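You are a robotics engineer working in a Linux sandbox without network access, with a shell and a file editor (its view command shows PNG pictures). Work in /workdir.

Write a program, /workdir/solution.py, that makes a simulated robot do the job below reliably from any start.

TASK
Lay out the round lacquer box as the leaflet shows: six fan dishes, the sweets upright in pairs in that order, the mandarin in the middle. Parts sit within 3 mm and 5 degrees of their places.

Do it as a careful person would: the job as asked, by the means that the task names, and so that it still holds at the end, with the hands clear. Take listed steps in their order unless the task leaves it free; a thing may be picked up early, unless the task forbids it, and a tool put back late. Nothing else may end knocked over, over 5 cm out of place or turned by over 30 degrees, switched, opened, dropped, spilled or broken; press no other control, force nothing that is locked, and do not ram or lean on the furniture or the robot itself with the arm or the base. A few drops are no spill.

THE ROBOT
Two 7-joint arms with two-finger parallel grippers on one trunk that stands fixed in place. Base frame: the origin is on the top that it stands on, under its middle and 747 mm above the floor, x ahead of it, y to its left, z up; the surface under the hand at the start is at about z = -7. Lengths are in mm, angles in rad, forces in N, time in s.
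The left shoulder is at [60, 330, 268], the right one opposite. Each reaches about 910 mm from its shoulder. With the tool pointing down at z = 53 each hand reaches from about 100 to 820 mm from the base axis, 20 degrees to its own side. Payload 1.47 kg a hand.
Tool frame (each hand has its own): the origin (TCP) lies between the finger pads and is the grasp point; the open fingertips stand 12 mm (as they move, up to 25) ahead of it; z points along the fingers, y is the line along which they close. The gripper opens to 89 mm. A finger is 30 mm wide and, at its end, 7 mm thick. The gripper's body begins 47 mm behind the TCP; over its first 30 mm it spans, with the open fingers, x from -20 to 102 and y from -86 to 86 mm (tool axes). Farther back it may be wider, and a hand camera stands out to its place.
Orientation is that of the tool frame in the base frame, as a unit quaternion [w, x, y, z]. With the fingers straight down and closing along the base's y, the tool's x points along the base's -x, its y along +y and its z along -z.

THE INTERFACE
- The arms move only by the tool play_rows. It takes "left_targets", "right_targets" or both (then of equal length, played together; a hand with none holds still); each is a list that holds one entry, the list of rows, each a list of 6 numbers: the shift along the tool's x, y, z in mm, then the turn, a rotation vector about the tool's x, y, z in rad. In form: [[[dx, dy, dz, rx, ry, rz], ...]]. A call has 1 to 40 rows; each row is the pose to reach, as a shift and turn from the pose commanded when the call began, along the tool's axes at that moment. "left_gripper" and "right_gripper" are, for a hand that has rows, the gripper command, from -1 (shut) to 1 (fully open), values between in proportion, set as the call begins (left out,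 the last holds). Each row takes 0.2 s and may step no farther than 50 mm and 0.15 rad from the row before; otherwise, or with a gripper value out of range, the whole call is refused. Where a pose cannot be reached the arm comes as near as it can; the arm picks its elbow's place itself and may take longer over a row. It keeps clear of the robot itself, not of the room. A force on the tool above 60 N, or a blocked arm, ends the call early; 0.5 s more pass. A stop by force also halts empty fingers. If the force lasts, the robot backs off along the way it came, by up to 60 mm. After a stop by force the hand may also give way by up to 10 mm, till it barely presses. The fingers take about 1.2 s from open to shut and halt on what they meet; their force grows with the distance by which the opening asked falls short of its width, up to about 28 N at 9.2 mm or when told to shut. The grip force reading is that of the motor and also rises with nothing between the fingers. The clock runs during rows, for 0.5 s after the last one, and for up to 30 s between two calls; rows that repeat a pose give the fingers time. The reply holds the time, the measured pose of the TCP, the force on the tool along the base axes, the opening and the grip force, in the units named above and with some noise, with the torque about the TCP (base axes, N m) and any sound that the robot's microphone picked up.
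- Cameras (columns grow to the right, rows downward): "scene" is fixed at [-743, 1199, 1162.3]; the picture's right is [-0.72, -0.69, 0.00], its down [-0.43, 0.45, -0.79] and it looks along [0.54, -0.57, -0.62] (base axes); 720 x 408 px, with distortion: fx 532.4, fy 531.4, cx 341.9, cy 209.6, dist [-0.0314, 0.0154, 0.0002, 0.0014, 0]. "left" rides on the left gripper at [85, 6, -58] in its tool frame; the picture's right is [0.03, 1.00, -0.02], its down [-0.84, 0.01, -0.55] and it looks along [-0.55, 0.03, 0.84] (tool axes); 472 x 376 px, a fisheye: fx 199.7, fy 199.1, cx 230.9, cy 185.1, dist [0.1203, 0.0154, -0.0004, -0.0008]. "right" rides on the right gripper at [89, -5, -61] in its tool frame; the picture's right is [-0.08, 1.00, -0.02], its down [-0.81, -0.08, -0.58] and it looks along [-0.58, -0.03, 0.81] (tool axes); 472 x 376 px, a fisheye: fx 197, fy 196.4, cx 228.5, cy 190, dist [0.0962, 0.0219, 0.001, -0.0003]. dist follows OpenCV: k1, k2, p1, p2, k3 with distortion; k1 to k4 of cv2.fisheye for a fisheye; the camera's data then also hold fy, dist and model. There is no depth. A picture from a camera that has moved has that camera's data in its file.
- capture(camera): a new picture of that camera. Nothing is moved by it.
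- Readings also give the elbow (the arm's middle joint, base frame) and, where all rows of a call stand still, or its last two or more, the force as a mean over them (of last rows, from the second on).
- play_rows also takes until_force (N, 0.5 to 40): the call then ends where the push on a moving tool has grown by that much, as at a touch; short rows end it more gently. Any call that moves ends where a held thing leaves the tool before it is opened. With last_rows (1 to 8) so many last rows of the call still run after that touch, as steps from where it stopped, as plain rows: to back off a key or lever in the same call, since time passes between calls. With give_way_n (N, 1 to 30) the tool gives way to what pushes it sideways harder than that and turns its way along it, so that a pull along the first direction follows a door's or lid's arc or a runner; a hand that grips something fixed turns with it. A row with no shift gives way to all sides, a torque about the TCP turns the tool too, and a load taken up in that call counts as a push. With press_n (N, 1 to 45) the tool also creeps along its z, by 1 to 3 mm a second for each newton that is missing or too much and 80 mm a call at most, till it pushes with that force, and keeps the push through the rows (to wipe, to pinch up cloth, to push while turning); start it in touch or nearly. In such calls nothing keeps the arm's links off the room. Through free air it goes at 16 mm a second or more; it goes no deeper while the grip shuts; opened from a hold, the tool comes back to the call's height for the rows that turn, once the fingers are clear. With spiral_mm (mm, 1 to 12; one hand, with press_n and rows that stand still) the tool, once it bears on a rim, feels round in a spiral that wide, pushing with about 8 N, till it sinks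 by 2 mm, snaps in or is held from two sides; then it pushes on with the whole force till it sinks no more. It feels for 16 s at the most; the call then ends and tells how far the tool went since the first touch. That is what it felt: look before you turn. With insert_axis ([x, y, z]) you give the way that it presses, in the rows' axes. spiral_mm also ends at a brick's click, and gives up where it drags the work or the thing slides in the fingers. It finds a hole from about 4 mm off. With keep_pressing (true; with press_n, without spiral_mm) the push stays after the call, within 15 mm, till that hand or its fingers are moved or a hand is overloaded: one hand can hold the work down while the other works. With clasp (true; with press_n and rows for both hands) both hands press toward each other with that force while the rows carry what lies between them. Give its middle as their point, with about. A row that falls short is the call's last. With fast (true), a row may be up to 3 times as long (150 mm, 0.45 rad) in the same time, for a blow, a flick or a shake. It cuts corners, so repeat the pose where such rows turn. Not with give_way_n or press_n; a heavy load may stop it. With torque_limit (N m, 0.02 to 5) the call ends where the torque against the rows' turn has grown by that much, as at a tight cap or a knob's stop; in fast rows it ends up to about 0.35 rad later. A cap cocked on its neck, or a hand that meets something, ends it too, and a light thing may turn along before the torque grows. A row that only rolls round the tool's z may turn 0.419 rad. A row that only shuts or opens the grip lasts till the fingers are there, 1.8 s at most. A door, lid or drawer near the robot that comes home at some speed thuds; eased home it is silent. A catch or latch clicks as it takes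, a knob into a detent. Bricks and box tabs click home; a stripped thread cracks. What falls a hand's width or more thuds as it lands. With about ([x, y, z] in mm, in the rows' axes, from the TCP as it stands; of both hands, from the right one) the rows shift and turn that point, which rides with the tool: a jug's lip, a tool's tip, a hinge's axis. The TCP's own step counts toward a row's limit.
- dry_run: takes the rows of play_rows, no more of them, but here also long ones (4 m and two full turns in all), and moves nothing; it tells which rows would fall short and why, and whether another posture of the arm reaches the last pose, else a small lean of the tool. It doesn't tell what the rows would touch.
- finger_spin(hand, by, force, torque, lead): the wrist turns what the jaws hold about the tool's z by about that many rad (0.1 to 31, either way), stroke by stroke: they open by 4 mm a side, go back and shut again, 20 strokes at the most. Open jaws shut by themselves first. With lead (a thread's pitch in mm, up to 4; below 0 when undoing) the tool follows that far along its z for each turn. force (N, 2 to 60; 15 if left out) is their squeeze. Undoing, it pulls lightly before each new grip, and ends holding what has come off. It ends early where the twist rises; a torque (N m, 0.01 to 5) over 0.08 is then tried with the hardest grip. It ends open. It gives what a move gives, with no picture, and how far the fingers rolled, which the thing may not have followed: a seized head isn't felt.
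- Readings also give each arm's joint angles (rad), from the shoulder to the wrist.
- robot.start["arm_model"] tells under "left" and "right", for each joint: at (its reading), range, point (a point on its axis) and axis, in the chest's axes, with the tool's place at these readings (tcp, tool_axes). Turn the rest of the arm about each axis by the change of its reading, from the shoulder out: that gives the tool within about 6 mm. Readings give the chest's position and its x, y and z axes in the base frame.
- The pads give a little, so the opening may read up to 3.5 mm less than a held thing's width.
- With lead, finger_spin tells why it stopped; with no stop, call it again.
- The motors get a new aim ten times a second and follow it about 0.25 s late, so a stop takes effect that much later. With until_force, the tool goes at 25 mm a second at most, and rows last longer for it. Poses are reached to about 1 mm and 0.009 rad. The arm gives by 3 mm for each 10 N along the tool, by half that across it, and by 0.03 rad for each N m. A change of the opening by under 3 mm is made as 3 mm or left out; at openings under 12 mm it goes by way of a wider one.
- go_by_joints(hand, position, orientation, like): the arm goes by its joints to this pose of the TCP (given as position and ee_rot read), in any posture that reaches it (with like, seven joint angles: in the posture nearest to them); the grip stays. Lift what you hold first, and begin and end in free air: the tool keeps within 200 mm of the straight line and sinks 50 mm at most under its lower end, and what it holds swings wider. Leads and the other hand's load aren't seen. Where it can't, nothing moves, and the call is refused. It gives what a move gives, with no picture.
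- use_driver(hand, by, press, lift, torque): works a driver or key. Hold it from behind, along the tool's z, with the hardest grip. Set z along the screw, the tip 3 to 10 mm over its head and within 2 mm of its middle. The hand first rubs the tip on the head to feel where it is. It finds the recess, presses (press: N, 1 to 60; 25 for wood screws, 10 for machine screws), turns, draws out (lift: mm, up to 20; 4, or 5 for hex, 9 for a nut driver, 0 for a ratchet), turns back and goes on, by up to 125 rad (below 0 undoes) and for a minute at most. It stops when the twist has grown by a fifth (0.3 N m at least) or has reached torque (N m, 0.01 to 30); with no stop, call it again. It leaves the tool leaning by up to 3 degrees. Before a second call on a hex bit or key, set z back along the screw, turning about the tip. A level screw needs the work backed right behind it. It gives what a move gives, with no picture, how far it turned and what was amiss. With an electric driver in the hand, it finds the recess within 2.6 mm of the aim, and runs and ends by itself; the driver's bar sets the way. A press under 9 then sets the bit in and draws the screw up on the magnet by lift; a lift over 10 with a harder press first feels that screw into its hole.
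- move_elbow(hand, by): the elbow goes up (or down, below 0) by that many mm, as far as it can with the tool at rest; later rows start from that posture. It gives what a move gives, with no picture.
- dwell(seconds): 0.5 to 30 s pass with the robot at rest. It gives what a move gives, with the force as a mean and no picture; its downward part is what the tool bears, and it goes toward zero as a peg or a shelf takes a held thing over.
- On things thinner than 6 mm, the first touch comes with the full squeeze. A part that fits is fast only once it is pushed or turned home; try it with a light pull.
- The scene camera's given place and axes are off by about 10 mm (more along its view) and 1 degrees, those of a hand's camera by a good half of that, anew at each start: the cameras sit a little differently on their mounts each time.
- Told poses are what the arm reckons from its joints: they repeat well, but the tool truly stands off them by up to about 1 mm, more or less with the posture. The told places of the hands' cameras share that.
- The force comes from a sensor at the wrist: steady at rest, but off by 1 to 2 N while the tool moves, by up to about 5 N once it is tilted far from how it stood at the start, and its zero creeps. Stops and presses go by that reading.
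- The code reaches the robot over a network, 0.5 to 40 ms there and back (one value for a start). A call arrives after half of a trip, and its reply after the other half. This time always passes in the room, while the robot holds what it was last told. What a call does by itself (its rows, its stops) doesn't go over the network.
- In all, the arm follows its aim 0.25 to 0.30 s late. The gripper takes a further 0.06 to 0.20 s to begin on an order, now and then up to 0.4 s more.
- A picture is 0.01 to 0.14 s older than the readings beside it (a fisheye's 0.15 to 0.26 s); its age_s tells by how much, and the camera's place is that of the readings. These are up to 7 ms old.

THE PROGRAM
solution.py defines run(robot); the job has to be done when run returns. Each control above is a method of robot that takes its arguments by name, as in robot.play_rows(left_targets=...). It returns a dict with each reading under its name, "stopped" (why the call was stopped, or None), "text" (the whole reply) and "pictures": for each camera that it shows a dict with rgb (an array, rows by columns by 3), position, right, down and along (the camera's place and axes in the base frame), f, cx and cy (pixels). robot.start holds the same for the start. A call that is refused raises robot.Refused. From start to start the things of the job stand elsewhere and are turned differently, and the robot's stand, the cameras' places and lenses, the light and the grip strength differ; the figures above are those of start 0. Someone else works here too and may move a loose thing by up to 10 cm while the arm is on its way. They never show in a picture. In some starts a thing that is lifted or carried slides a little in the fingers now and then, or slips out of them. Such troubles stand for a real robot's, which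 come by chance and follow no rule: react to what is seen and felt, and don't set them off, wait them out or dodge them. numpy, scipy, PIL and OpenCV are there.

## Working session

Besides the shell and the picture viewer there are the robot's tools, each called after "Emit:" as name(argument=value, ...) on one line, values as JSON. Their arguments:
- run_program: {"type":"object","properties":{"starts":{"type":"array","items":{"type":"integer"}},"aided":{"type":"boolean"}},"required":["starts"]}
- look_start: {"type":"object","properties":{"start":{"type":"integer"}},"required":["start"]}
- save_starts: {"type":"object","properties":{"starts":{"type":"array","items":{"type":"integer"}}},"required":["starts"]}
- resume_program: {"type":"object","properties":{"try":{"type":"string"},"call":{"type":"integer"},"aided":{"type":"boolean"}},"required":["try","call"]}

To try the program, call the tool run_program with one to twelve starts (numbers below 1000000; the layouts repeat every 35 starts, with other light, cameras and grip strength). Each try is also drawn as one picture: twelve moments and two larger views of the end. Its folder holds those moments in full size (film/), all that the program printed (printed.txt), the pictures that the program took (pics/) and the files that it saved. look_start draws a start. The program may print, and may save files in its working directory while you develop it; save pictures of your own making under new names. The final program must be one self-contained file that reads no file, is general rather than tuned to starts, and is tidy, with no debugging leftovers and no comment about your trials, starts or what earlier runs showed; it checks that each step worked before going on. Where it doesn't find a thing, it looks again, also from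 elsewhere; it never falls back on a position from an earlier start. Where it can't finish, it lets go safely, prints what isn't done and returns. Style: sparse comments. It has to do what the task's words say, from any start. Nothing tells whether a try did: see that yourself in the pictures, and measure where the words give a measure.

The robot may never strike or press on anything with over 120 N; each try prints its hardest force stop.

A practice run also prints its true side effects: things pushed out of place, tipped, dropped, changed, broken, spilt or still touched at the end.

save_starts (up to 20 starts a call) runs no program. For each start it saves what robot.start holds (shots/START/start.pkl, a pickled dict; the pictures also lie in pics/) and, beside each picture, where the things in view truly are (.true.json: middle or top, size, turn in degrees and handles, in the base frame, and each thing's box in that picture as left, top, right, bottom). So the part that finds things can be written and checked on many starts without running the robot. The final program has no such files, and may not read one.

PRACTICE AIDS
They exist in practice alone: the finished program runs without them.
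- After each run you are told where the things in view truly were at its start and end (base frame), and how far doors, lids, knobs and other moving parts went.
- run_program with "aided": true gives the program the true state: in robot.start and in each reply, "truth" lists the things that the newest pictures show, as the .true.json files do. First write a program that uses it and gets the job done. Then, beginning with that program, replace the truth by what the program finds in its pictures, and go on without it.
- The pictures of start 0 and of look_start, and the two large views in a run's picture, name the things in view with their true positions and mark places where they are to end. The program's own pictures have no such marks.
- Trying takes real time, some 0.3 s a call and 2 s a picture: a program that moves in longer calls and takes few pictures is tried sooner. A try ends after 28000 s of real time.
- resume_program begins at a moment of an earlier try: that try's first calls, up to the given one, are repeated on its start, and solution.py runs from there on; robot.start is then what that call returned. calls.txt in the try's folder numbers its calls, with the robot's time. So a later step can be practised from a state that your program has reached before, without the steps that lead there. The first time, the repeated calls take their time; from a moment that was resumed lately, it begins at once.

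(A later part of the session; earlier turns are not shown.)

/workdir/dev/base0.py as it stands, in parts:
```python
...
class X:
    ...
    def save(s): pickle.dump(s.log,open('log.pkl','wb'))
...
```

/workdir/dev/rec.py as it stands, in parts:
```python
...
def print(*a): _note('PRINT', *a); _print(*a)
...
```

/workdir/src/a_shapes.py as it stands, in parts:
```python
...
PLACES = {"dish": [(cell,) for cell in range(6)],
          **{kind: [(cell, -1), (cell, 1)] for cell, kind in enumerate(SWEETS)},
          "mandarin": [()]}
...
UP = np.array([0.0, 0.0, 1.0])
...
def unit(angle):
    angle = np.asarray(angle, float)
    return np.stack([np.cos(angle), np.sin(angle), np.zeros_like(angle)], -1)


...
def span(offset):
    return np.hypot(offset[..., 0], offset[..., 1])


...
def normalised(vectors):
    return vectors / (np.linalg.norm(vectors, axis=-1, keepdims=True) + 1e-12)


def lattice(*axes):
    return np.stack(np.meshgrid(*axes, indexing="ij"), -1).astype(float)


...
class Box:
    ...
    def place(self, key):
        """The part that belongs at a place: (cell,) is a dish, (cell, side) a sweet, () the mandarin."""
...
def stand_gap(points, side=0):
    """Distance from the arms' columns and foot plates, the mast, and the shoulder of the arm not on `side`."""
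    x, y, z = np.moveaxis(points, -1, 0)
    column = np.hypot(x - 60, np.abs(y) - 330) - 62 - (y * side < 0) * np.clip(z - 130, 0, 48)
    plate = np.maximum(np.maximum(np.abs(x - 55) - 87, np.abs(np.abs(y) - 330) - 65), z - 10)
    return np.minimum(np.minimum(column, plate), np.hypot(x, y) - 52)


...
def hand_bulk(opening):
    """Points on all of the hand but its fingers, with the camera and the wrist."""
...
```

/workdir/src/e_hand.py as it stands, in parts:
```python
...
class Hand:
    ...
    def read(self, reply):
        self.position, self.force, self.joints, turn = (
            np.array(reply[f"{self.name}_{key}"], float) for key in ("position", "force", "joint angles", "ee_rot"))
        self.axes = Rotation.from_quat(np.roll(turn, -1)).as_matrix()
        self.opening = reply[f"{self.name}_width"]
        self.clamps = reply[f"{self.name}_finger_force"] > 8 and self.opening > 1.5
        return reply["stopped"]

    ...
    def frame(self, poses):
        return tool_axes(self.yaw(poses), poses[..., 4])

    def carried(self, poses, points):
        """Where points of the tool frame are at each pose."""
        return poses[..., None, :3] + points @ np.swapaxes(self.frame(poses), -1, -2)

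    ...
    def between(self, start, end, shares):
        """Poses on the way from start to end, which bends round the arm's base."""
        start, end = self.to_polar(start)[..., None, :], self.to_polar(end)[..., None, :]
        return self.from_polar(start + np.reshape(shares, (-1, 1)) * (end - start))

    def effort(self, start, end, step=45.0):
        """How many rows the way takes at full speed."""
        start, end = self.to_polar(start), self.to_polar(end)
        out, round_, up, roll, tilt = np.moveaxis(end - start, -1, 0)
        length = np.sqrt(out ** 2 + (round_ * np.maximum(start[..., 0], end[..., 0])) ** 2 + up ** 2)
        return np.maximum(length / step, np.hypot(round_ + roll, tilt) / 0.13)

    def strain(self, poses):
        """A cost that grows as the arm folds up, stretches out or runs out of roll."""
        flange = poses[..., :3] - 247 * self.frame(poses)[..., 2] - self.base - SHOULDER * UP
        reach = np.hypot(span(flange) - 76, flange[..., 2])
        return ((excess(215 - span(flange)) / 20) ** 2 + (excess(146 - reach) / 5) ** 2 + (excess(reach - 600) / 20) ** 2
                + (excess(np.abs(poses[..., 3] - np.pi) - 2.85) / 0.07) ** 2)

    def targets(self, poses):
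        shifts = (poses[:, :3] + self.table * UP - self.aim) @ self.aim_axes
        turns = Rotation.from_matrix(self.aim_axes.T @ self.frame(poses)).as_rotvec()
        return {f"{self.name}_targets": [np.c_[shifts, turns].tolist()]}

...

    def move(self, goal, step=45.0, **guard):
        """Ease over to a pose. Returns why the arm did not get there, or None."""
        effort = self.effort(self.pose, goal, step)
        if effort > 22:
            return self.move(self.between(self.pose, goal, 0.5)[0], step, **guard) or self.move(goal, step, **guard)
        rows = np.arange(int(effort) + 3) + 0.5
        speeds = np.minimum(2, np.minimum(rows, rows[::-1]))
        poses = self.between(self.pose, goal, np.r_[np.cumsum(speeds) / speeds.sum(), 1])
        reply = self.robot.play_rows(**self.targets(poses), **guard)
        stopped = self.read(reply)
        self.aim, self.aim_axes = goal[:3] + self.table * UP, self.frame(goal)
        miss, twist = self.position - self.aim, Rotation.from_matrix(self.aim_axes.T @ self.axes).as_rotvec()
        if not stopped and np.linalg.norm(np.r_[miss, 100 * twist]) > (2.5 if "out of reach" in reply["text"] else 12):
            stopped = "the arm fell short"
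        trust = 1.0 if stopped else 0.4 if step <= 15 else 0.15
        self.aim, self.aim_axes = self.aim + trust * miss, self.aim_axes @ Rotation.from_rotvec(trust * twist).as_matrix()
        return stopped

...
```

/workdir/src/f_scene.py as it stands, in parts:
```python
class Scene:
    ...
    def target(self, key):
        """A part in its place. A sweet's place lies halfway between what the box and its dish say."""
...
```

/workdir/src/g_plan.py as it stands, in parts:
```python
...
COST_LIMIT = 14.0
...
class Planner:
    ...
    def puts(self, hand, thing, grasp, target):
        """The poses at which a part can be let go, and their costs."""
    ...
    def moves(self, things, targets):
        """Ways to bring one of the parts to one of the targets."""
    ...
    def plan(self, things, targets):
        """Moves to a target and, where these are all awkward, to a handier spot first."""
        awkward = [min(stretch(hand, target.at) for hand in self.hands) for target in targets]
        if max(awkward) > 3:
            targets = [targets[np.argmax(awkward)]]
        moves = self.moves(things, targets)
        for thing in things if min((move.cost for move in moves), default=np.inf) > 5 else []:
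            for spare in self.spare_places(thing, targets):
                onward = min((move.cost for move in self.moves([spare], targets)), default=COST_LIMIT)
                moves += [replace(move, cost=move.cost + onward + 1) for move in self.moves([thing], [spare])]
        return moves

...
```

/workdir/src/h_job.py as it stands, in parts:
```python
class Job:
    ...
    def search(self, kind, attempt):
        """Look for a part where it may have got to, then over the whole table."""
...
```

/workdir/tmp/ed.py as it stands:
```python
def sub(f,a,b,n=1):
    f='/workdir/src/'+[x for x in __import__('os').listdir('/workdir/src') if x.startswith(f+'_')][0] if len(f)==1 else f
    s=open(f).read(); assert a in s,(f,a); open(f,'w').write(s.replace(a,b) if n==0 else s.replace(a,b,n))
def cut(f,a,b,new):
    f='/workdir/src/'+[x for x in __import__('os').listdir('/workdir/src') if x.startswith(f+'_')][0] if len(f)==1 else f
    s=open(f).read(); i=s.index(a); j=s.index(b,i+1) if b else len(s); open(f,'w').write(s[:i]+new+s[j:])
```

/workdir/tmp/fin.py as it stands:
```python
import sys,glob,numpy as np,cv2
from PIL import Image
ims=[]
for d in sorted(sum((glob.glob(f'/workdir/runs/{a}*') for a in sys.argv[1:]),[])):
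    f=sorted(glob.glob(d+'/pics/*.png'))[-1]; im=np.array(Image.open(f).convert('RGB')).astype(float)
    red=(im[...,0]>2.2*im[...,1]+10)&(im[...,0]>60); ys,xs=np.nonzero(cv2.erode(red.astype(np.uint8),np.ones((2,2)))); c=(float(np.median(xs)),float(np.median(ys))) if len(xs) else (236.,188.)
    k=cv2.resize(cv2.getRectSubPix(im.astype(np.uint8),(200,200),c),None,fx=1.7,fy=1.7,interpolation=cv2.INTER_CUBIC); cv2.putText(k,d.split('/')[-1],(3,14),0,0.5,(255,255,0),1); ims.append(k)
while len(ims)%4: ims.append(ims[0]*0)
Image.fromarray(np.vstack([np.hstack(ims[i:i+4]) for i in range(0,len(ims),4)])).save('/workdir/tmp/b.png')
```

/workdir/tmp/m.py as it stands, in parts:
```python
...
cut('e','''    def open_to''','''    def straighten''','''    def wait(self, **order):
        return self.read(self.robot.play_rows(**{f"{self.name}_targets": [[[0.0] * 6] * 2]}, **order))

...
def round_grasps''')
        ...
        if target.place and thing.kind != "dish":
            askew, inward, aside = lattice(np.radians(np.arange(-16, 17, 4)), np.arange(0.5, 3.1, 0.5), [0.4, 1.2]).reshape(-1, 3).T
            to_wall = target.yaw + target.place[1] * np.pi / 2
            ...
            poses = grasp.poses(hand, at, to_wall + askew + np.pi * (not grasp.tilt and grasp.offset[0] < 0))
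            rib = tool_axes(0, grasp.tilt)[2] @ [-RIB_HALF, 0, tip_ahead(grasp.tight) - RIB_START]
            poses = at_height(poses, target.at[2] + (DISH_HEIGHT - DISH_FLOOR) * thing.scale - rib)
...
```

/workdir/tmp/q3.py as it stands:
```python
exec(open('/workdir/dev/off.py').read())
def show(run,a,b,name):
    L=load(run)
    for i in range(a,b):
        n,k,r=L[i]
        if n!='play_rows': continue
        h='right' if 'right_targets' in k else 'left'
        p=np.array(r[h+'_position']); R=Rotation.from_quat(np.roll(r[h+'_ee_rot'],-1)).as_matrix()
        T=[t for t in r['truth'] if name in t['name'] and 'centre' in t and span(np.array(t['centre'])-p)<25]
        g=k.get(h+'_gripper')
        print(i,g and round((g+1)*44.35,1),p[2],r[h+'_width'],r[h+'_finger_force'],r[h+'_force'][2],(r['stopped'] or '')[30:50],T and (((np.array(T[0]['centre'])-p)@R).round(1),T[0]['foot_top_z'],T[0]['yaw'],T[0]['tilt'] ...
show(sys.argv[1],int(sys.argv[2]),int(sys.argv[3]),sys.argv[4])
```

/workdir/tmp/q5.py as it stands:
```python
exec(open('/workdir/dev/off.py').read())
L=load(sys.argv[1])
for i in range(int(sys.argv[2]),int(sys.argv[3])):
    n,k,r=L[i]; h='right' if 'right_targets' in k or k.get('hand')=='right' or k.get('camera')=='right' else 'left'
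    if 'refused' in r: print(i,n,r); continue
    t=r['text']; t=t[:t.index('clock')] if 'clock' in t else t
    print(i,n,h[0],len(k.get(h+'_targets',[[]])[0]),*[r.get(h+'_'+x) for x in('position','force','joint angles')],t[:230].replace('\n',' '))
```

```bash
cd /workdir && cat > tmp/pp.py <<'E'
import sys,glob,numpy as np,cv2
from PIL import Image
ims=[]
for a in sys.argv[1:]:
    if not a.isdigit(): run=a; continue
    f=[x for x in sorted(glob.glob(f'/workdir/runs/{run}/pics/*.png')) if not x.split('/')[-1].startswith('000')][int(a)-1]; im=np.array(Image.open(f).convert('RGB')); cv2.putText(im,f'{run} p{a}',(3,14),0,0.5,(255,255,0),1); ims.append(im)
c=min(3,len(ims))
while len(ims)%c: ims.append(ims[0]*0)
Image.fromarray(np.vstack([np.hstack(ims[i:i+c]) for i in range(0,len(ims),c)])).save('/workdir/tmp/b.png')
E
ls runs/024_start0/pics | head -4; python tmp/pp.py 024_start0 63 72 024_start4 53 127 141 024_start1 72;  python tmp/q5.py 024_start0 419 422; python tmp/q5.py 024_start0 476 482; python tmp/q5.py 024_start0 686 690;  python tmp/q5.py 024_start1 431 435
```

```text
000_left.json
000_left.png
000_right.json
000_right.png
419 play_rows l 16 [153.4, -106.1, 86.2] [-0.8, -0.3, 0.1] [0.536, 0.188, 0.915, 2.375, -0.728, 0.674, 1.801] 
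420 play_rows l 2 [153.4, -106.1, 86.2] [-0.8, -0.2, 0.1] [0.536, 0.188, 0.915, 2.375, -0.728, 0.674, 1.801] 
421 capture l 0 None None None taken
476 capture r 0 None None None taken
477 play_rows r 6 [288.2, -158.8, 69.5] [-0.2, 0.3, -0.2] [0.257, -0.34, 0.445, 2.88, 0.258, 0.588, 1.246] 
478 play_rows r 21 [287.9, -157.7, 49.7] [-0.1, 0.1, -0.1] [0.237, -0.253, 0.468, 2.89, 0.237, 0.49, 1.267] 
479 play_rows r 11 [288.0, -158.4, 47.9] [-0.4, 0.2, 0.6] [0.236, -0.246, 0.468, 2.894, 0.236, 0.483, 1.265] 
480 play_rows r 10 [288.7, -157.9, 47.0] [0.0, 0.2, 0.8] [0.234, -0.241, 0.469, 2.892, 0.234, 0.476, 1.267] 
481 play_rows r 6 [287.8, -158.2, 84.5] [-0.2, 0.1, -0.3] [0.264, -0.4, 0.433, 2.868, 0.265, 0.658, 1.239] 
686 play_rows l 2 [153.6, -124.9, 90.3] [-0.6, -0.5, 0.1] [0.494, 0.319, 1.002, 2.257, -0.808, 0.824, 1.991] 
687 capture l 0 None None None taken
688 play_rows l 6 [198.2, -165.9, 71.4] [-0.7, -0.3, 0.2] [0.403, 0.611, 0.976, 2.016, -0.668, 0.873, 1.623] 
689 play_rows l 21 [197.9, -166.7, 36.8] [-0.6, -0.2, 0.2] [0.449, 0.682, 0.915, 2.016, -0.754, 0.819, 1.674] 
431 capture r 0 None None None taken
432 play_rows r 6 [147.7, -430.4, 73.7] [-0.3, 0.4, -0.2] [-0.363, -0.4, -0.782, 2.871, -0.108, 1.199, -2.775] 
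433 play_rows r 21 [148.4, -430.3, 45.6] [0.1, 0.2, 0.2] [-0.298, -0.258, -0.834, 2.887, -0.042, 1.065, -2.854] 
434 play_rows r 7 [148.4, -430.9, 45.2] [0.0, 0.3, 0.0] [-0.297, -0.255, -0.836, 2.887, -0.04, 1.063, -2.857] 
```

View /workdir/tmp/b.png

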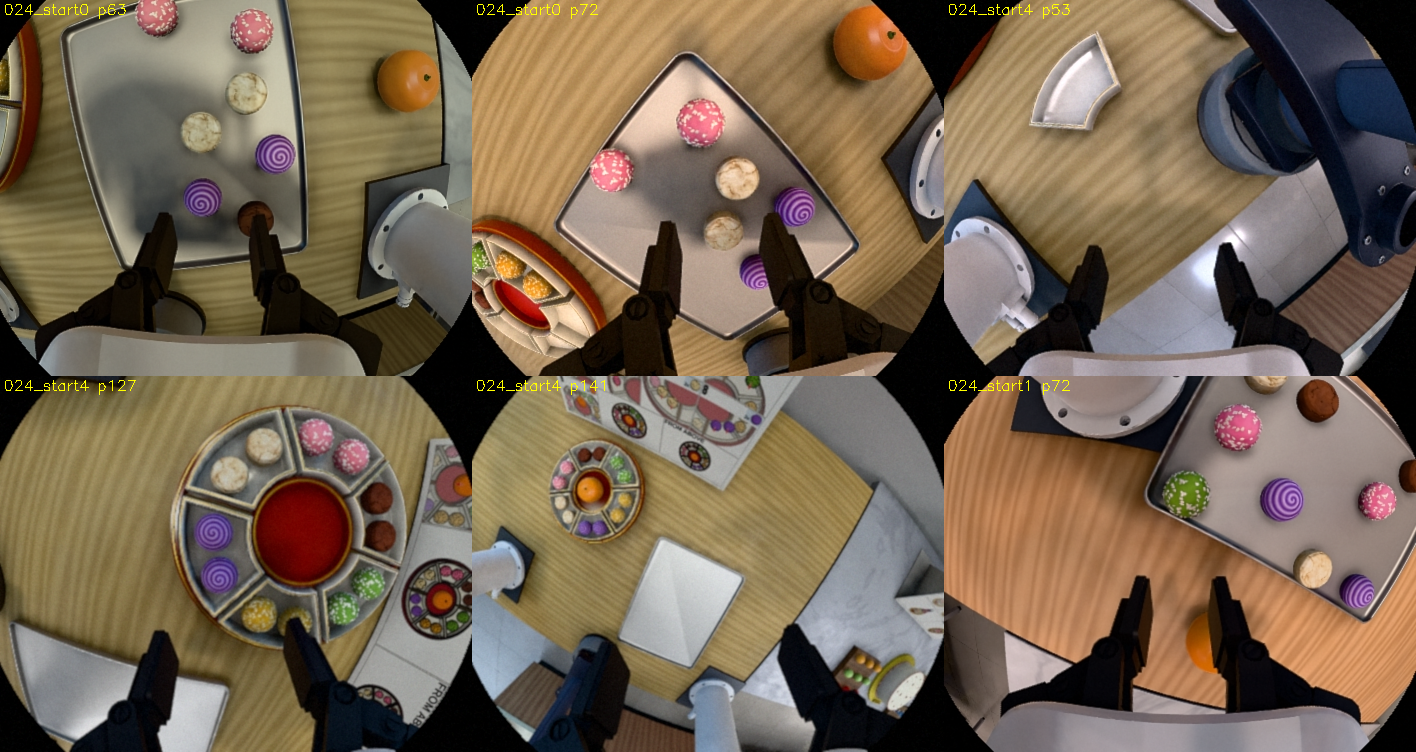

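```bash
cd /workdir && python tmp/q3.py 024_start0 476 484 rose | cut -c1-260; python tmp/q3.py 024_start1 431 437 green | cut -c1-260; ./nt 024_start0 481 500 | head -8;  ./nt 024_start1 435 452 | head -8; ls runs/024_start4/pics/*.png | wc -l;  ls runs/024_start4/pics/*.png | sed -n '4,8p;150,160p' | xargs -n1 basename | tr '\n' ' '; cat dev/load.py
```

```text
477 None 69.5 46.1 0.0 -0.2  (array([-13.5, -20.3,  57.5]), [-2.0, 26.0], 5.0, 0)
478 None 49.7 46.1 0.0 -0.1 : the force on the t (array([-12.4, -19.7,  37.7]), [-3.0, 26.0], 5.0, 0)
479 None 47.9 46.1 0.2 0.6  the force on the to (array([-12.3, -20.9,  36.9]), [-4.0, 25.0], 5.0, 0)
480 None 47.0 46.1 0.2 0.8  the force on the to (array([-12.5, -21.3,  36. ]), [-4.0, 25.0], 5.0, 0)
481 None 84.5 46.1 0.1 -0.3  (array([-12. , -20.9,  72.5]), [-2.0, 26.0], 5.0, 0)
483 None 133.8 46.1 0.2 -0.4  []
432 None 73.7 32.9 0.0 -0.2  (array([-29. ,   2.4,  51.7]), [1.0, 30.0], -80.0, 0)
433 None 45.6 32.9 0.1 0.2 : the force on the t (array([-12. ,   1.7,  29.3]), [1.0, 29.0], -81.0, 0)
434 None 45.2 32.9 0.1 0.0  the force on the to (array([-11.1,   0.9,  29.5]), [1.0, 29.0], -81.0, 0)
435 None 87.4 32.9 0.0 -0.2  (array([-37.3,   1.4,  62.6]), [1.0, 30.0], -81.0, 0)
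490/p74 detect rose coconut ball (array([293.7, -164.5, 4.5]), 150) unseen ['t1.00[190.5 -165.6 4.5]', 't1.00[164.9 -96.8 4.5]', 'r0.95E[0.3 0.3 0.5]', 'r1.00E[0.9 0.5 0.
491/p74 PLAN rose right 0.63 [289.5 -141.1 40.3 3.4 0.] (3, -1) [349.7 256.7 48.1 2. 0.] [-8. 0. -35.8] 45.82
495/p75 track rose True 0.94 0.29 E[1.2 0.3 0.5]
495/p75 track almon True 0.92 1.16 E[1.3 -0.3 0.5]
495/p75 track rose True 1.00 0.31 E[1. -0. 0.5]
497/p75 lower 0.24 [-0.2 0. -0.1] None
500/p75 grip 29.82 30.40 0.20
442/p74 detect green tea ball (array([146.6, -423.2, 4.5]), 150) unseen ['c0.95E[-0.4 -0.3 0.6]', 't0.82[335.1 -456.3 4.5]', 'r0.97E[-0.3 -0.9 0.6]', 'c1.00E[-1.7 0.2 0.6
443/p74 dry [149.8 -422.4 101.6 0.9 0.5] right hand would fall short: row 11, 12, 13 (row 11: the arm would meet the robot's body; short by 11.0 mm and 0.017 rad; another
444/p74 dry [244.9 -421.5 86.1 0.6 0.7] right hand would fall short: row 15, 18, 19 (row 15: joint 2, 4 at its end (1 is at the shoulder); short by 55.0 mm and 3.491 rad;
445/p74 PLAN green right 8.46 [145.4 -426.8 41.6 5.4 0.5] (1, 1) [418.5 -107.8 50.9 0.9 0.5] [-3.9 0. -37.1] 45.85
449/p75 track green True 0.83 1.44 E[-0.3 -1. 0.6]
451/p75 lower 0.01 [0.2 0.3 -0.2] None
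153
010_right.png 012_right.png 015_right.png 018_right.png 020_left.png 979_right.png 987_right.png 990_right.png 998_left.png import pickle,numpy as np,glob,os,json
from PIL import Image
def load(run):
    d=f'/workdir/runs/{run}'
    log=pickle.load(open(d+'/log.pkl','rb'))
    files=sorted((f for f in glob.glob(d+'/pics/*.png') if not os.path.basename(f).startswith('000')),key=lambda f:int(os.path.basename(f).split('_')[0]))
    k=0
    for n,kw,r in log[1:]:
        for c,p in r.get('pictures',{}).items():
            assert files[k].endswith(c+'.png'),(files[k],c)
            p['rgb']=np.array(Image.open(files[k]).convert('RGB')); p['file']=files[k]; k+=1
    return log
def caps(log):
    out=[];last=log[0][2]
    for i,(n,kw,r) in enumerate(log):
        if 'left_position' in r: last=r
        if i:
            for c,p in r.get('pictures',{}).items(): out.append(dict(i=i,cam=c,pic=p,read=last,truth=r.get('truth')))
    return out
```

```bash
cd /workdir && python - <<'E'
import sys; sys.path.insert(0,'tmp')
from ed import *
sub('/workdir/tmp/pp.py',"sorted(glob.glob(f'/workdir/runs/{run}/pics/*.png'))","sorted(glob.glob(f'/workdir/runs/{run}/pics/*.png'),key=lambda f:int(f.split('/')[-1].split('_')[0]))")
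sub('/workdir/tmp/fin.py',"sorted(glob.glob(d+'/pics/*.png'))","sorted(glob.glob(d+'/pics/*.png'),key=lambda f:int(f.split('/')[-1].split('_')[0]))")
cut('e',"    def targets(self, poses):","    def move(self",'''    def rows(self, poses):
        """Poses as rows, with turns that run on smoothly beyond half a circle."""
        shifts = (poses[:, :3] + self.table * UP - self.aim) @ self.aim_axes
        turns = np.r_[np.zeros((1, 3)), Rotation.from_matrix(self.aim_axes.T @ self.frame(poses)).as_rotvec()]
        for before, turn in zip(turns, turns[1:]):
            turn += 2 * np.pi * normalised(turn) * round((before - turn) @ normalised(turn) / (2 * np.pi))
        return np.c_[shifts, turns[1:]]

    def targets(self, rows):
        return {f"{self.name}_targets": [rows.tolist()]}

    def out_of_reach(self, path):
        """The first pose on a path that the arm would not reach, or None."""
        legs = [(a, b, self.effort(a, b)) for a, b in zip([self.pose] + path, path) if self.effort(a, b) > 0.01]
        stride = max(3.0, sum(effort for _, _, effort in legs) / (40 - len(legs)))
        poses = [self.between(a, b, np.linspace(0, 1, int(effort / stride) + 2)[1:]) for a, b, effort in legs]
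        poses = np.concatenate(poses or [[self.pose]])
        rows = self.rows(poses)
        within_a_turn = np.logical_and.accumulate(np.linalg.norm(rows[:, 3:], axis=1) < 5.4)
        short = re.search(r"fall short: row (\\d+)", self.robot.dry_run(**self.targets(rows[within_a_turn]))["text"])
        return poses[int(short[1]) - 1] if short else None

''')
sub('e',"self.robot.play_rows(**self.targets(poses), **guard)","self.robot.play_rows(**self.targets(self.rows(poses)), **guard)")
sub('e','''self.robot.play_rows(**{f"{self.name}_targets": [[[0.0] * 6] * 2]}, **order)''',"self.robot.play_rows(**self.targets(np.zeros((2, 6))), **order)")
E
sed -e 's/^    def at(m).*/    break/' tmp/p.py | sed -n '1,/^    break/p' > tmp/p0.py; cat >> tmp/p0.py <<'E'
E
cat > tmp/p1.py <<'E'
exec(open('/workdir/tmp/p0.py').read())
S.things=[t for t in S.things if t.kind!='dish']+[S.box.place(k) for k in PLACES['dish']]
print(S.box.at,np.degrees(S.box.yaw))
for key in [(3,1),(4,-1),(4,1),(5,-1),(5,1),(0,-1)]:
    t=S.target(key)
    for h in H:
        o=f'{key} {h.name[0]} r{span(t.at-h.base):.0f}'
        for g in round_grasps(t):
            p,c=P.puts(h,t,g,t); k=c.argmin(); bulk=h.carried(p[k],hand_bulk(g.loose))
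            o+=f' | t{g.tilt} r{p[k,3]:.1f} {c[k]:.0f} s{h.strain(p[k]):.0f} g{stand_gap(bulk,h.side).min():.0f}'
        print(o)
E
for s in 15 24 30; do python tmp/p1.py $s; done
```

```text
[ 254. -395.    0.] -71.99999999999993
(3, 1) l r675 | t0.0 r4.8 6 s0 g3 | t0.0 r1.8 7 s0 g1 | t0.2 r5.0 108 s1 g-43 | t0.35 r5.3 142 s7 g-47 | t0.5 r5.3 134 s15 g-48 | t0.65 r5.3 123 s25 g-43 | t0.85 r5.3 98 s43 g-28
(3, 1) r r153 | t0.0 r3.5 131 s130 g50 | t0.0 r0.4 138 s131 g2 | t0.2 r3.7 426 s414 g5 | t0.35 r4.0 498 s466 g1 | t0.5 r4.0 495 s484 g-0 | t0.65 r4.0 374 s358 g-6 | t0.85 r4.0 156 s129 g-14
(4, -1) l r702 | t0.0 r2.7 72 s3 g-33 | t0.0 r5.8 72 s3 g-33 | t0.2 r2.6 51 s0 g-25 | t0.35 r2.5 29 s0 g-14 | t0.5 r2.5 5 s0 g6 | t0.65 r2.5 9 s0 g1 | t0.85 r2.3 7 s0 g4
(4, -1) r r126 | t0.0 r1.6 337 s326 g-1 | t0.0 r4.7 337 s326 g-1 | t0.2 r1.5 269 s254 g-4 | t0.35 r1.2 116 s74 g6 | t0.5 r1.2 17 s7 g14 | t0.65 r1.2 2 s0 g18 | t0.85 r1.2 2 s0 g29
(4, 1) l r735 | t0.0 r5.9 63 s7 g-27 | t0.0 r2.8 63 s7 g-27 | t0.2 r6.1 55 s28 g-13 | t0.35 r6.1 57 s51 g5 | t0.5 r6.1 88 s81 g4 | t0.65 r6.1 133 s120 g-0 | t0.85 r0.1 174 s171 g16
(4, 1) r r133 | t0.0 r5.0 317 s305 g-2 | t0.0 r1.9 317 s305 g-2 | t0.2 r5.1 154 s148 g6 | t0.35 r5.2 39 s36 g18 | t0.5 r5.3 2 s0 g26 | t0.65 r5.4 2 s0 g28 | t0.85 r5.5 2 s0 g38
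(5, -1) l r781 | t0.0 r3.7 32 s31 g17 | t0.0 r0.6 32 s31 g14 | t0.2 r3.6 85 s11 g-35 | t0.35 r3.3 173 s1 g-57 | t0.5 r3.3 210 s0 g-70 | t0.65 r3.3 213 s0 g-71 | t0.85 r3.3 189 s0 g-66
(5, -1) r r170 | t0.0 r3.0 67 s65 g50 | t0.0 r6.1 70 s68 g13 | t0.2 r2.9 347 s346 g13 | t0.35 r2.6 568 s525 g-9 | t0.5 r2.6 742 s698 g-22 | t0.65 r3.1 526 s363 g-52 | t0.85 r2.6 326 s287 g-20
(5, 1) l r809 | t0.0 r0.7 40 s39 g32 | t0.0 r3.9 40 s39 g34 | t0.2 r0.8 67 s66 g42 | t0.35 r0.9 88 s84 g47 | t0.5 r1.1 92 s88 g55 | t0.65 r1.1 110 s107 g69 | t0.85 r1.1 137 s135 g83
(5, 1) r r205 | t0.0 r0.1 29 s28 g31 | t0.0 r3.2 23 s22 g62 | t0.2 r0.1 7 s6 g46 | t0.35 r0.2 4 s2 g60 | t0.5 r0.3 1 s0 g76 | t0.65 r0.3 1 s0 g80 | t0.85 r0.5 1 s0 g83
(0, -1) l r828 | t0.0 r4.7 58 s57 g91 | t0.0 r1.5 58 s57 g82 | t0.2 r4.6 55 s54 g51 | t0.35 r4.5 49 s45 g18 | t0.5 r4.6 52 s49 g8 | t0.65 r4.6 62 s50 g-1 | t0.85 r4.6 68 s54 g-1
(0, -1) r r247 | t0.0 r4.0 1 s0 g92 | t0.0 r0.8 1 s0 g82 | t0.2 r4.0 1 s0 g80 | t0.35 r4.1 17 s10 g74 | t0.5 r4.1 42 s25 g68 | t0.65 r4.1 60 s24 g61 | t0.85 r4.2 80 s0 g51
[ 261. -348.    0.] -81.0
(3, 1) l r625 | t0.0 r4.7 0 s0 g27 | t0.0 r1.5 0 s0 g25 | t0.2 r4.5 53 s0 g-26 | t0.35 r5.1 182 s0 g-60 | t0.5 r5.1 303 s0 g-88 | t0.65 r5.0 355 s0 g-97 | t0.85 r5.0 349 s2 g-95
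(3, 1) r r180 | t0.0 r3.1 39 s38 g72 | t0.0 r6.1 42 s40 g22 | t0.2 r2.9 281 s278 g22 | t0.35 r3.5 596 s551 g-12 | t0.5 r3.1 843 s724 g-48 | t0.65 r3.2 538 s412 g-50 | t0.85 r3.2 392 s265 g-50
(4, -1) l r646 | t0.0 r2.4 58 s0 g-29 | t0.0 r5.6 58 s0 g-29 | t0.2 r2.4 13 s0 g-4 | t0.35 r2.5 9 s0 g1 | t0.5 r2.5 16 s0 g-4 | t0.65 r2.2 9 s0 g-1 | t0.85 r2.1 2 s0 g22
(4, -1) r r136 | t0.0 r1.0 304 s300 g5 | t0.0 r4.1 304 s300 g5 | t0.2 r0.9 104 s102 g17 | t0.35 r0.8 13 s10 g12 | t0.5 r0.7 2 s0 g15 | t0.65 r0.7 1 s0 g25 | t0.85 r0.5 2 s0 g45
(4, 1) l r677 | t0.0 r5.8 74 s0 g-35 | t0.0 r2.7 74 s0 g-35 | t0.2 r5.9 96 s5 g-41 | t0.35 r6.0 79 s18 g-29 | t0.5 r6.2 64 s45 g-8 | t0.65 r6.0 77 s60 g-7 | t0.85 r6.0 114 s97 g-7
(4, 1) r r119 | t0.0 r4.3 373 s350 g-10 | t0.0 r1.2 373 s350 g-10 | t0.2 r4.6 391 s350 g-9 | t0.35 r4.9 207 s149 g-8 | t0.5 r4.9 61 s45 g-3 | t0.65 r5.0 10 s1 g3 | t0.85 r5.0 2 s0 g13
(5, -1) l r725 | t0.0 r3.6 35 s8 g-14 | t0.0 r0.5 35 s8 g-14 | t0.2 r3.4 137 s0 g-53 | t0.35 r3.1 121 s0 g-43 | t0.5 r3.1 100 s0 g-43 | t0.65 r3.1 79 s0 g-37 | t0.85 r3.1 31 s0 g-17
(5, -1) r r138 | t0.0 r2.7 209 s207 g34 | t0.0 r5.7 218 s210 g1 | t0.2 r2.2 483 s381 g4 | t0.35 r2.1 470 s434 g-5 | t0.5 r2.1 396 s374 g-11 | t0.65 r2.1 255 s229 g-13 | t0.85 r2.1 78 s52 g-13
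(5, 1) l r758 | t0.0 r0.5 21 s13 g0 | t0.0 r3.8 18 s14 g4 | t0.2 r0.6 38 s34 g6 | t0.35 r0.8 53 s51 g16 | t0.5 r1.0 61 s59 g26 | t0.65 r1.0 80 s78 g41 | t0.85 r1.0 108 s107 g65
(5, 1) r r172 | t0.0 r5.9 133 s125 g1 | t0.0 r2.8 126 s125 g51 | t0.2 r6.0 2 s1 g12 | t0.35 r6.0 1 s1 g26 | t0.5 r6.0 2 s0 g41 | t0.65 r6.1 5 s3 g60 | t0.85 r6.1 7 s4 g59
(0, -1) l r785 | t0.0 r4.5 30 s30 g64 | t0.0 r1.4 30 s30 g64 | t0.2 r4.5 24 s23 g14 | t0.35 r4.6 45 s27 g-7 | t0.5 r4.6 83 s27 g-26 | t0.65 r4.6 120 s28 g-36 | t0.85 r4.7 173 s40 g-25
(0, -1) r r220 | t0.0 r3.7 0 s0 g97 | t0.0 r0.5 0 s0 g66 | t0.2 r3.8 49 s46 g72 | t0.35 r3.8 157 s143 g45 | t0.5 r3.8 270 s239 g32 | t0.65 r3.8 320 s259 g25 | t0.85 r3.9 241 s154 g23
[ 240. -434.    0.] -94.0
(3, 1) l r707 | t0.0 r4.5 4 s3 g18 | t0.0 r1.3 5 s3 g13 | t0.2 r4.5 74 s2 g-35 | t0.35 r4.9 161 s8 g-52 | t0.5 r4.9 188 s12 g-63 | t0.65 r4.9 196 s16 g-63 | t0.85 r4.9 171 s25 g-56
(3, 1) r r170 | t0.0 r3.3 67 s65 g67 | t0.0 r0.2 68 s66 g13 | t0.2 r3.4 341 s339 g13 | t0.35 r3.8 523 s485 g-3 | t0.5 r3.8 650 s619 g-15 | t0.65 r3.8 559 s527 g-15 | t0.85 r3.8 277 s248 g-14
(4, -1) l r718 | t0.0 r2.3 54 s6 g-24 | t0.0 r5.4 54 s6 g-24 | t0.2 r2.2 28 s1 g-12 | t0.35 r2.2 6 s0 g4 | t0.5 r2.2 4 s0 g10 | t0.65 r2.1 7 s0 g3 | t0.85 r2.0 3 s0 g16
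(4, -1) r r135 | t0.0 r1.3 295 s285 g1 | t0.0 r4.5 295 s285 g1 | t0.2 r1.2 156 s149 g7 | t0.35 r1.1 44 s39 g17 | t0.5 r1.1 3 s0 g26 | t0.65 r0.9 3 s0 g32 | t0.85 r0.9 2 s0 g43
(4, 1) l r744 | t0.0 r5.6 67 s10 g-28 | t0.0 r2.5 67 s10 g-28 | t0.2 r5.6 68 s27 g-21 | t0.35 r5.8 70 s52 g-6 | t0.5 r5.7 81 s75 g5 | t0.65 r5.8 119 s109 g5 | t0.85 r5.8 166 s160 g8
(4, 1) r r131 | t0.0 r4.8 305 s297 g3 | t0.0 r1.6 305 s297 g3 | t0.2 r4.9 221 s210 g1 | t0.35 r5.1 85 s60 g10 | t0.5 r5.1 8 s3 g18 | t0.65 r5.1 3 s0 g27 | t0.85 r5.2 2 s0 g38
(5, -1) l r788 | t0.0 r3.4 39 s36 g8 | t0.0 r0.2 43 s38 g4 | t0.2 r3.3 108 s12 g-42 | t0.35 r3.0 130 s2 g-45 | t0.5 r3.0 116 s0 g-47 | t0.65 r3.0 110 s0 g-46 | t0.85 r3.0 69 s0 g-33
(5, -1) r r160 | t0.0 r2.8 103 s102 g50 | t0.0 r5.9 107 s102 g6 | t0.2 r2.7 389 s376 g8 | t0.35 r2.4 480 s448 g4 | t0.5 r2.4 503 s492 g1 | t0.65 r2.3 391 s382 g0 | t0.85 r2.3 170 s150 g-9
(5, 1) l r822 | t0.0 r0.4 48 s47 g19 | t0.0 r3.5 48 s47 g24 | t0.2 r0.5 87 s85 g34 | t0.35 r0.6 120 s116 g40 | t0.5 r0.8 139 s134 g46 | t0.65 r0.8 170 s168 g61 | t0.85 r0.8 216 s215 g69
(5, 1) r r194 | t0.0 r6.1 52 s49 g19 | t0.0 r3.0 49 s48 g57 | t0.2 r6.1 4 s1 g33 | t0.35 r6.1 8 s5 g50 | t0.5 r0.3 4 s0 g58 | t0.65 r0.3 2 s0 g63 | t0.85 r0.3 2 s0 g69
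(0, -1) l r853 | t0.0 r4.3 80 s79 g76 | t0.0 r1.1 80 s79 g76 | t0.2 r4.3 63 s62 g38 | t0.35 r4.2 53 s48 g5 | t0.5 r4.4 64 s51 g-1 | t0.65 r4.4 84 s47 g-11 | t0.85 r4.2 117 s29 g-37
(0, -1) r r238 | t0.0 r3.8 1 s0 g74 | t0.0 r0.7 1 s0 g74 | t0.2 r3.9 10 s7 g74 | t0.35 r3.9 63 s55 g68 | t0.5 r3.9 130 s109 g56 | t0.65 r4.0 155 s81 g61 | t0.85 r4.0 113 s34 g50
```

```bash
cd /workdir && python - <<'E'
import sys; sys.path.insert(0,'tmp')
from ed import *
cut('g',"            askew, inward, aside = lattice(","            rib = tool_axes",'''            flips = [0, np.pi] if grasp.tilt else [np.pi * (grasp.offset[0] < 0)]
            flip, askew, inward, aside = lattice(flips, np.radians(np.arange(-16, 17, 4)), np.arange(0.5, 3.1, 0.5),
                                                 [0.4, 1.2]).reshape(-1, 4).T
            to_wall = target.yaw + target.place[1] * np.pi / 2
            at = target.at - inward[:, None] * unit(target.yaw) - aside[:, None] * unit(to_wall)
            poses = grasp.poses(hand, at, to_wall + askew + flip)
''')
sub('g',"""                onward = min((move.cost for move in self.moves([spare], targets)), default=COST_LIMIT)
                moves += [replace(move, cost=move.cost + onward + 1) for move in self.moves([thing], [spare])]
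""","""                onward = [move.cost for move in self.moves([spare], targets)]
                if onward:
                    moves += [replace(move, cost=move.cost + min(onward) + 1) for move in self.moves([thing], [spare])]
""")
E
export OMP_NUM_THREADS=1; (python tmp/p.py 15 24 > tmp/o1.txt &  python tmp/p.py 30 3 > tmp/o2.txt; wait); cat tmp/o1.txt tmp/o2.txt | sed 's/  */ /g; s/\[ /[/g; s/ \]/]/g'
```

```text
15 s0.93: dR7.4t0.35 dR4.1 dR0.4 dR0.4 dR0.5 dL1.1t0.2 sR1.1[-2. -0.4 0.]sk-8 (pushr0.1 t0.0 o89 rest0.0) sR1.4[-2.5 0.4 0.]sk8 (pushr0.1 t0.0 o31 rest0.0) gR1.1[-2. 0.4 0.]sk8 (pushr0.1 t0.0 o65 rest0.0) gR1.4[-2.5 -0.4 0.]sk-8 (pushr0.1 t0.0 o89 rest0.0) cR2.7[-2.5 0.4 0.8]sk8 (pushr2.8 t0.0 o89 rest1.2) cR2.8[-2.5 -0.4 0.8]sk-8 (pushl4.6 t0.35 o89 rest0.3) rR2.8t0.65[-2. -0.4 -0.]sk0 (pushr1.2 t0.35 o31 rest0.0) rR3.9t0.2[-2. 1.2 -0.]sk12 (pushl0.3 t0.0 o65 rest0.0) aR3.8t0.5[-3. -0.4 1.1]sk4 (pushr7.3 t0.65 o65 rest0.4) aR4.5t0.65[-2.5 0.4 1.6]sk-8 (pushr10.6 t0.85 o65 rest1.7) tR3.3t0.5[-2. 0.4 0.]sk-4 (pushr1.1 t0.35 o31 rest0.0) tR3.0t0.5[-2.5 -0.4 0.]sk4 (pushr0.4 t0.0 o89 rest0.0) 36s
24 s0.97: dR2.8t0.35 dR0.4 dL0.4 dR0.5 dR0.7 dL8.9t0.35 sR0.8[-2. 0.4 0.]sk8 (pushr0.1 t0.0 o89 rest0.0) sR1.0[-2. -0.4 0.]sk-8 (pushr0.1 t0.0 o32 rest0.0) gR0.8[-2. 0.4 0.]sk8 (pushr0.1 t0.0 o32 rest0.0) gR0.8[-2. -0.4 0.]sk-8 (pushr0.1 t0.0 o32 rest0.0) cR1.6[-2.5 0.4 1.2]sk8 (pushr1.8 t0.0 o68 rest0.3) cR1.7[-2.5 -0.4 1.2]sk-8 (pushr2.6 t0.35 o68 rest0.3) rR1.6t0.2[-2.5 0.4 -0.]sk4 (pushr0.1 t0.0 o68 rest0.0) rR2.9t0.5[-3. -0.4 -0.]sk12 (pushl0.3 t0.0 o32 rest0.0) aR5.3t0.85[-2.5 -0.4 2.9]sk-8 (pushr9.7 t0.85 o89 rest2.1) aR3.3t0.5[-3. 0.4 1.5]sk-4 (pushr6.0 t0.65 o68 rest0.4) tR2.7t0.5[-3. 0.4 -0.]sk-12 (pushr1.4 t0.5 o32 rest0.0) tR2.2t0.35[-2. -0.4 -0.]sk-4 (pushr2.8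 t0.35 o89 rest0.2) 28s
30 s0.92: dR5.4t0.35 dR2.0t0.2 dR3.9 dR0.4 dR0.5 dR2.8t0.35 sR1.3[-2. 0.4 0.]sk8 (pushr0.1 t0.0 o31 rest0.0) sR1.5[-2.5 -0.4 0.]sk-8 (pushr0.1 t0.0 o31 rest0.0) gR1.4[-2. 0.4 0.]sk8 (pushr0.1 t0.0 o64 rest0.0) gR1.7[-2.5 -0.4 0.]sk-8 (pushr0.1 t0.0 o89 rest0.0) cR3.0[-2.5 1.2 0.7]sk8 (pushr1.6 t0.0 o64 rest0.7) cR3.2[-2.5 -1.2 0.7]sk-8 (pushl6.7 t0.35 o89 rest1.3) rR2.9t0.65[-2.5 -0.4 0.]sk0 (pushr1.1 t0.35 o31 rest0.0) rR3.4t0.65[-2.5 0.4 0.]sk-8 (pushr0.4 t0.0 o89 rest0.0) aR4.8t0.65[-2.5 -0.4 1.5]sk8 (pushr7.1 t0.65 o64 rest1.7) aR4.2t0.5[-3. 0.4 1.]sk0 (pushr8.1 t0.65 o64 rest0.4) tR3.1t0.65[-2.5 0.4 0.]sk0 (pushr1.1 t0.35 o31 rest0.0) tR4.4t0.65[-2. -0.4 0.]sk16 (pushr1.1 t0.35 o64 rest0.0) 34s
3 s1.02: dL4.5t0.2 dL0.4 dL0.4 dR0.5 dL0.5 dL1.7>relay dR0.3 sR0.7[-1.5 -0.4 0.]sk-8 (pushr0.1 t0.0 o34 rest0.0) sR0.8[-1.5 0.4 0.]sk8 (pushr1.3 t0.2 o71 rest0.0) gR0.7[-1.5 -0.4 0.]sk-8 (pushr0.1 t0.0 o89 rest0.0) gR0.7[-1.5 0.4 0.]sk8 (pushr0.1 t0.0 o71 rest0.0) cR1.1[-2.5 0.4 1.7]sk8 (pushr1.0 t0.0 o71 rest0.3) cR1.2[-2.5 -0.4 1.7]sk-8 (pushr1.7 t0.0 o71 rest0.6) rR0.7[-1.5 0.4 0.]sk8 (pushr0.1 t0.0 o34 rest0.0) rR0.7[-1.5 -0.4 0.]sk-8 (pushr0.1 t0.0 o71 rest0.0) aR1.7t0.2[-2.5 0.4 1.5]sk8 (pushl1.2 t0.0 o71 rest0.3) aR2.9t0.5[-3. -0.4 1.9]sk8 (pushr4.0 t0.65 o71 rest0.4) tR1.6t0.35[-1.5 -0.4 0.]sk-4 (pushr1.1 t0.35 o34 rest0.0) tR2.6t0.65[-1.5 0.4 0.5]sk-0 (pushl1.6 t0.5 o34 rest0.0) 25s
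```

```bash
cd /workdir && cat > tmp/k2.py <<'E'
import sys,glob,re,numpy as np,collections
D=collections.defaultdict(list)
for d in sorted(sum((glob.glob(f'/workdir/runs/{a}*') for a in sys.argv[1:]),[])):
    inbox=None
    for l in open(d+'/notes.txt'):
        w=l.split()
        if len(w)>2 and w[1]=='box': inbox=w[0]
        if len(w)>4 and w[1]=='track':
            c=float(w[5]) if len(w)>5 and w[5][0].isdigit() else 0
            D[w[2],w[0]==inbox].append((float(w[4]),c))
for k in sorted(D):
    a=np.array(D[k]); print(k,len(a),'share',np.sort(a[:,0])[:7],np.median(a[:,0]),'col',np.sort(a[:,1])[-5:],np.median(a[:,1]).round(1))
E
python tmp/k2.py 024; ./nt 024_start4 290 345 | cut -c1-150;  python tmp/pp.py 024_start4 52 53 54
```

```text
('almon', False) 19 share [0.86 0.92 0.92 0.94 0.97 1.   1.  ] 1.0 col [1.11 1.16 1.69 1.7  2.57] 0.6
('almon', True) 64 share [0.7  0.71 0.73 0.75 0.76 0.78 0.78] 0.9 col [2.91 3.21 3.25 3.41 3.62] 1.5
('cocoa', False) 21 share [1. 1. 1. 1. 1. 1. 1.] 1.0 col [ 1.87  2.05  2.15 82.21 82.21] 1.2
('cocoa', True) 57 share [0.93 0.93 0.94 0.96 0.96 0.96 0.99] 1.0 col [1.65 1.69 1.71 1.72 1.72] 1.4
('dish', False) 32 share [0.82 0.96 0.98 0.98 0.99 0.99 0.99] 1.0 col [0. 0. 0. 0. 0.] 0.0
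('dish', True) 264 share [0.75 0.75 0.76 0.81 0.83 0.84 0.86] 1.0 col [0. 0. 0. 0. 0.] 0.0
('green', False) 16 share [0.78 0.78 0.81 0.83 0.85 0.85 0.88] 0.905 col [1.4  1.44 1.55 1.68 1.77] 1.1
('green', True) 60 share [0.   0.   0.   0.   0.   0.   0.65] 0.85 col [2.08 2.1  2.11 2.14 2.3 ] 1.6
('manda', False) 7 share [0.39 0.4  0.42 0.49 1.   1.   1.  ] 0.49 col [1.64 3.48 3.48 4.49 4.49] 3.5
('manda', True) 8 share [0.   0.   0.   0.95 0.96 1.   1.  ] 0.955 col [2.22 2.32 2.47 5.24 5.26] 2.3
('rose', False) 16 share [0.85 0.87 0.93 0.94 0.96 0.96 1.  ] 1.0 col [1.84 1.9  2.01 2.15 2.21] 1.4
('rose', True) 53 share [0.   0.   0.   0.   0.   0.   0.86] 1.0 col [2.42 2.42 2.46 2.51 2.56] 1.6
('sesam', False) 11 share [0.85 0.92 0.93 1.   1.   1.   1.  ] 1.0 col [1.07 1.18 1.45 1.69 2.08] 1.0
('sesam', True) 67 share [0.   0.   0.   0.   0.   0.   0.37] 0.88 col [2.03 2.07 2.07 2.27 2.28] 1.5
('taro', False) 26 share [0.89 0.91 0.93 0.94 0.96 0.97 0.99] 1.0 col [1.82 1.84 1.92 2.22 2.36] 1.4
('taro', True) 42 share [0.   0.   0.   0.   0.   0.   0.79] 0.98 col [3.73 3.74 3.77 3.98 4.53] 1.5
293/p51 track sesam True 1.00 1.18 E[-0.3 -1.4 0.5]
293/p51 track almon True 1.00 1.69 
293/p51 track sesam True 1.00 0.67 E[0.1 0.1 0.5]
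295/p51 lower -0.11 [-0.1 -0.1 -0.1] None
298/p51 grip 25.85 25.60 0.10
301/p52 box True 0.91 E[-0.5 0.6 1.2] 1.0deg
302/p52 held False
303/p52 lower 0.26 [0.1 -0.4 -0.4] None
305/p52 lower 2.06 [-0.7 0.1 -0.1] stop4 
308/p52 grip 28.95 28.40 0.00
313/p53 box True 0.96 E[-0.7 0.8 0.7] 1.0deg
313/p53 track dish True 1.00 E[0.8 1. 0.1] 0.4deg
313/p53 track dish True 1.00 E[0.3 0.5 0.1] 0.6deg
313/p53 track sesam False 0.48 
316/p54 box True 0.93 E[-1. 0.7 0.8] 0.9deg
316/p54 track dish True 0.90 E[-0.1 0.8 0.2] 0.1deg
316/p54 track dish True 0.95 E[-0.1 0.2 0.2] 0.1deg
316/p54 track sesam False 0.37 
316/p54 MISS sesam (0, 1) False [-1.6 -0.] 
316/p54 PRINT Trying again: the sesame ball has not arrived
318/p54 dry [193.6 -11.3 133.5 2.7 0.3] left hand would fall short: row 7, 8, 9 (row 7: the arm would meet the robot's body; short by 9.0 mm and 1.868
319/p54 dry [268.1 -65.9 121.6 2.5 0.3] left hand would fall short: row 7, 8, 9, 10, 11, 12 (row 7: the arm would meet the robot's body; short by 7.0 
328/p56 detect sesame ball (array([125.1, -67.9, 3.9]), 150) unseen ['c0.98E[-0.7 1.1 0.5]', 't1.00[319.6 -144.5 3.9]', 'r1.00E[-0.1 -0. 0.5]', 'r1.00
329/p56 PLAN sesam left 0.85 [119.1 -63.4 37.6 3.9 0.] (0, 1) [368.7 116.8 45.1 3.9 0.] [-8. 0. -33.7] 41.85
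333/p57 track sesam True 1.00 0.70 E[0.6 -1.2 0.5]
333/p57 track almon True 1.00 0.74 
333/p57 track sesam True 1.00 0.62 E[0.2 -0.1 0.5]
335/p57 lower 0.45 [-0.1 -0.4 -0.7] None
337/p57 grip 24.65 24.80 1.00
342/p58 box True 0.90 E[-0.3 0.1 1.2] 1.1deg
343/p58 held (array([0.4, 0.2, -0.3]), 0)
344/p58 lower 0.36 [-0.3 -0.3 -0.7] None
```

View /workdir/tmp/b.png

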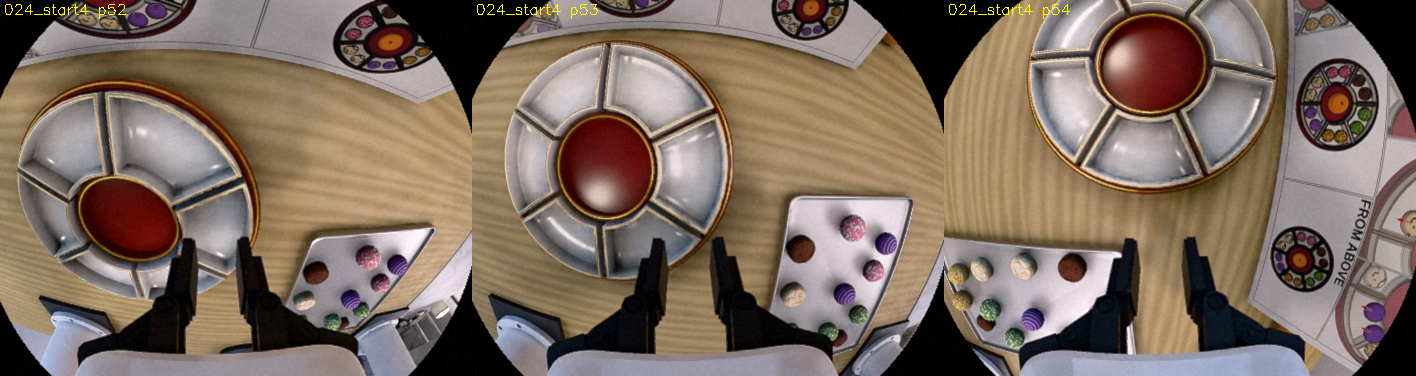

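```bash
cd /workdir && cat dev/dump.py; ls dev data
```

```text
# dump.py RUN : replays the run's own solution.py and stores what the fits were given
import sys,pickle,copy,types,re
sys.path.insert(0,'/workdir/dev'); from load import *
name=sys.argv[1]
exec(compile(open(f'/workdir/runs/{name}/solution.py').read(),'sol','exec'))
src=open('/workdir/dev/replay.py').read()
exec(src[src.index('class End'):src.index("if __name__")])
D=dict(hand=[],track=[],box=[],detect=[],grip=[])
def d(t): return None if t is None else dict(vars(t),cls=type(t).__name__,at=t.at.copy())
ix=lambda V:[VIEWS.index(v) for v in V]
def before(owner,n,fn):
    f=getattr(owner,n)
    def g(*a,**k):
        e=fn(*a,**k); r=f(*a,**k); e and e(r); return r
    setattr(owner,n,g)
def tr(s,V,t,*a):
    e=dict(v=ix(V),was=d(t),past=[d(b) for b in s.bodies(t.at,t,130)],true=_true(t.kind,t.at,V[0].hand),white=s.white,box=d(s.box),id=id(t)); D['track'].append(e)
    return lambda r:e.update(now=d(t),ok=r)
def bx(s,V,held=()):
    e=dict(v=ix(V),was=d(s.box),things=[d(b) for b in s.bodies(s.box.at) if isinstance(b,Thing)],held=[d(h) for h in held],true=_true('lacquer',s.box.at,V[0].hand)); D['box'].append(e)
    return lambda r:e.update(now=d(s.box),ok=r)
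def ih(s,v,t,g,*a):
    x=g.held(t,v.tool,bearing(v.tool_axes[:,1])-np.pi/2)
    e=dict(v=ix([v]),was=d(x),grasp=vars(g),grip=D['grip'][-1],past=[d(b) for b in s.scene.bodies(x.at,t,130)],true=_true(t.kind,x.at,v.hand),white=s.scene.white); D['hand'].append(e)
    return lambda r:e.update(now=d(r[0]))
def dt(s,V,kind,around,reach): D['detect'].append(dict(v=ix(V),kind=kind,around=around,reach=reach,box=d(s.box),things=[d(t) for t in s.things],white=s.white))
def op(J,m):
    return lambda r:r and D['grip'].append(dict(tcp=m.hand.position-m.hand.table*UP,axes=m.hand.axes,thing=d(m.thing),width=m.hand.opening,force=_REC.log[-1][2][m.hand.name+'_finger_force']))
before(Scene,'track',tr); before(Scene,'track_box',bx); before(Job,'in_hand',ih); before(Scene,'detect',dt); before(Job,'take',op)
_wrap(Hand,'look',lambda r,h:setattr(r,'i',_REC._r.i))
_print=lambda *a:0
J=replay(name)
D['views']=[dict(i=v.i,hand=v.hand.name,opening=v.opening) for v in VIEWS]
D['hands']={h.name:{k:getattr(h,k) for k in('name','mount','mount_error','table','wood','base','side')} for h in J.hands}
pickle.dump(D,open(f'/workdir/data/{name}.pkl','wb')); sys.stdout.write(f"{name} {len(VIEWS)} views {len(D['track'])} tracks\n")
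data:
015_start0.pkl
015_start12.pkl
015_start16.pkl
016_start36.pkl
016_start37.pkl
016_start38.pkl
016_start39.pkl
016_start40.pkl
016_start41.pkl
016_start43.pkl
016_start45.pkl
016_start46.pkl
016_start48.pkl
016_start49.pkl
016_start50.pkl
017_start47.pkl
017_start51.pkl
017_start70.pkl
017_start71.pkl
017_start74.pkl
017_start75.pkl

dev:
base0.py
cam.py
collect1.py
core0.py
dump.py
exp2.py
kin0.py
load.py
mont.py
off.py
rec.py
replay.py
stats.py
view.py
```

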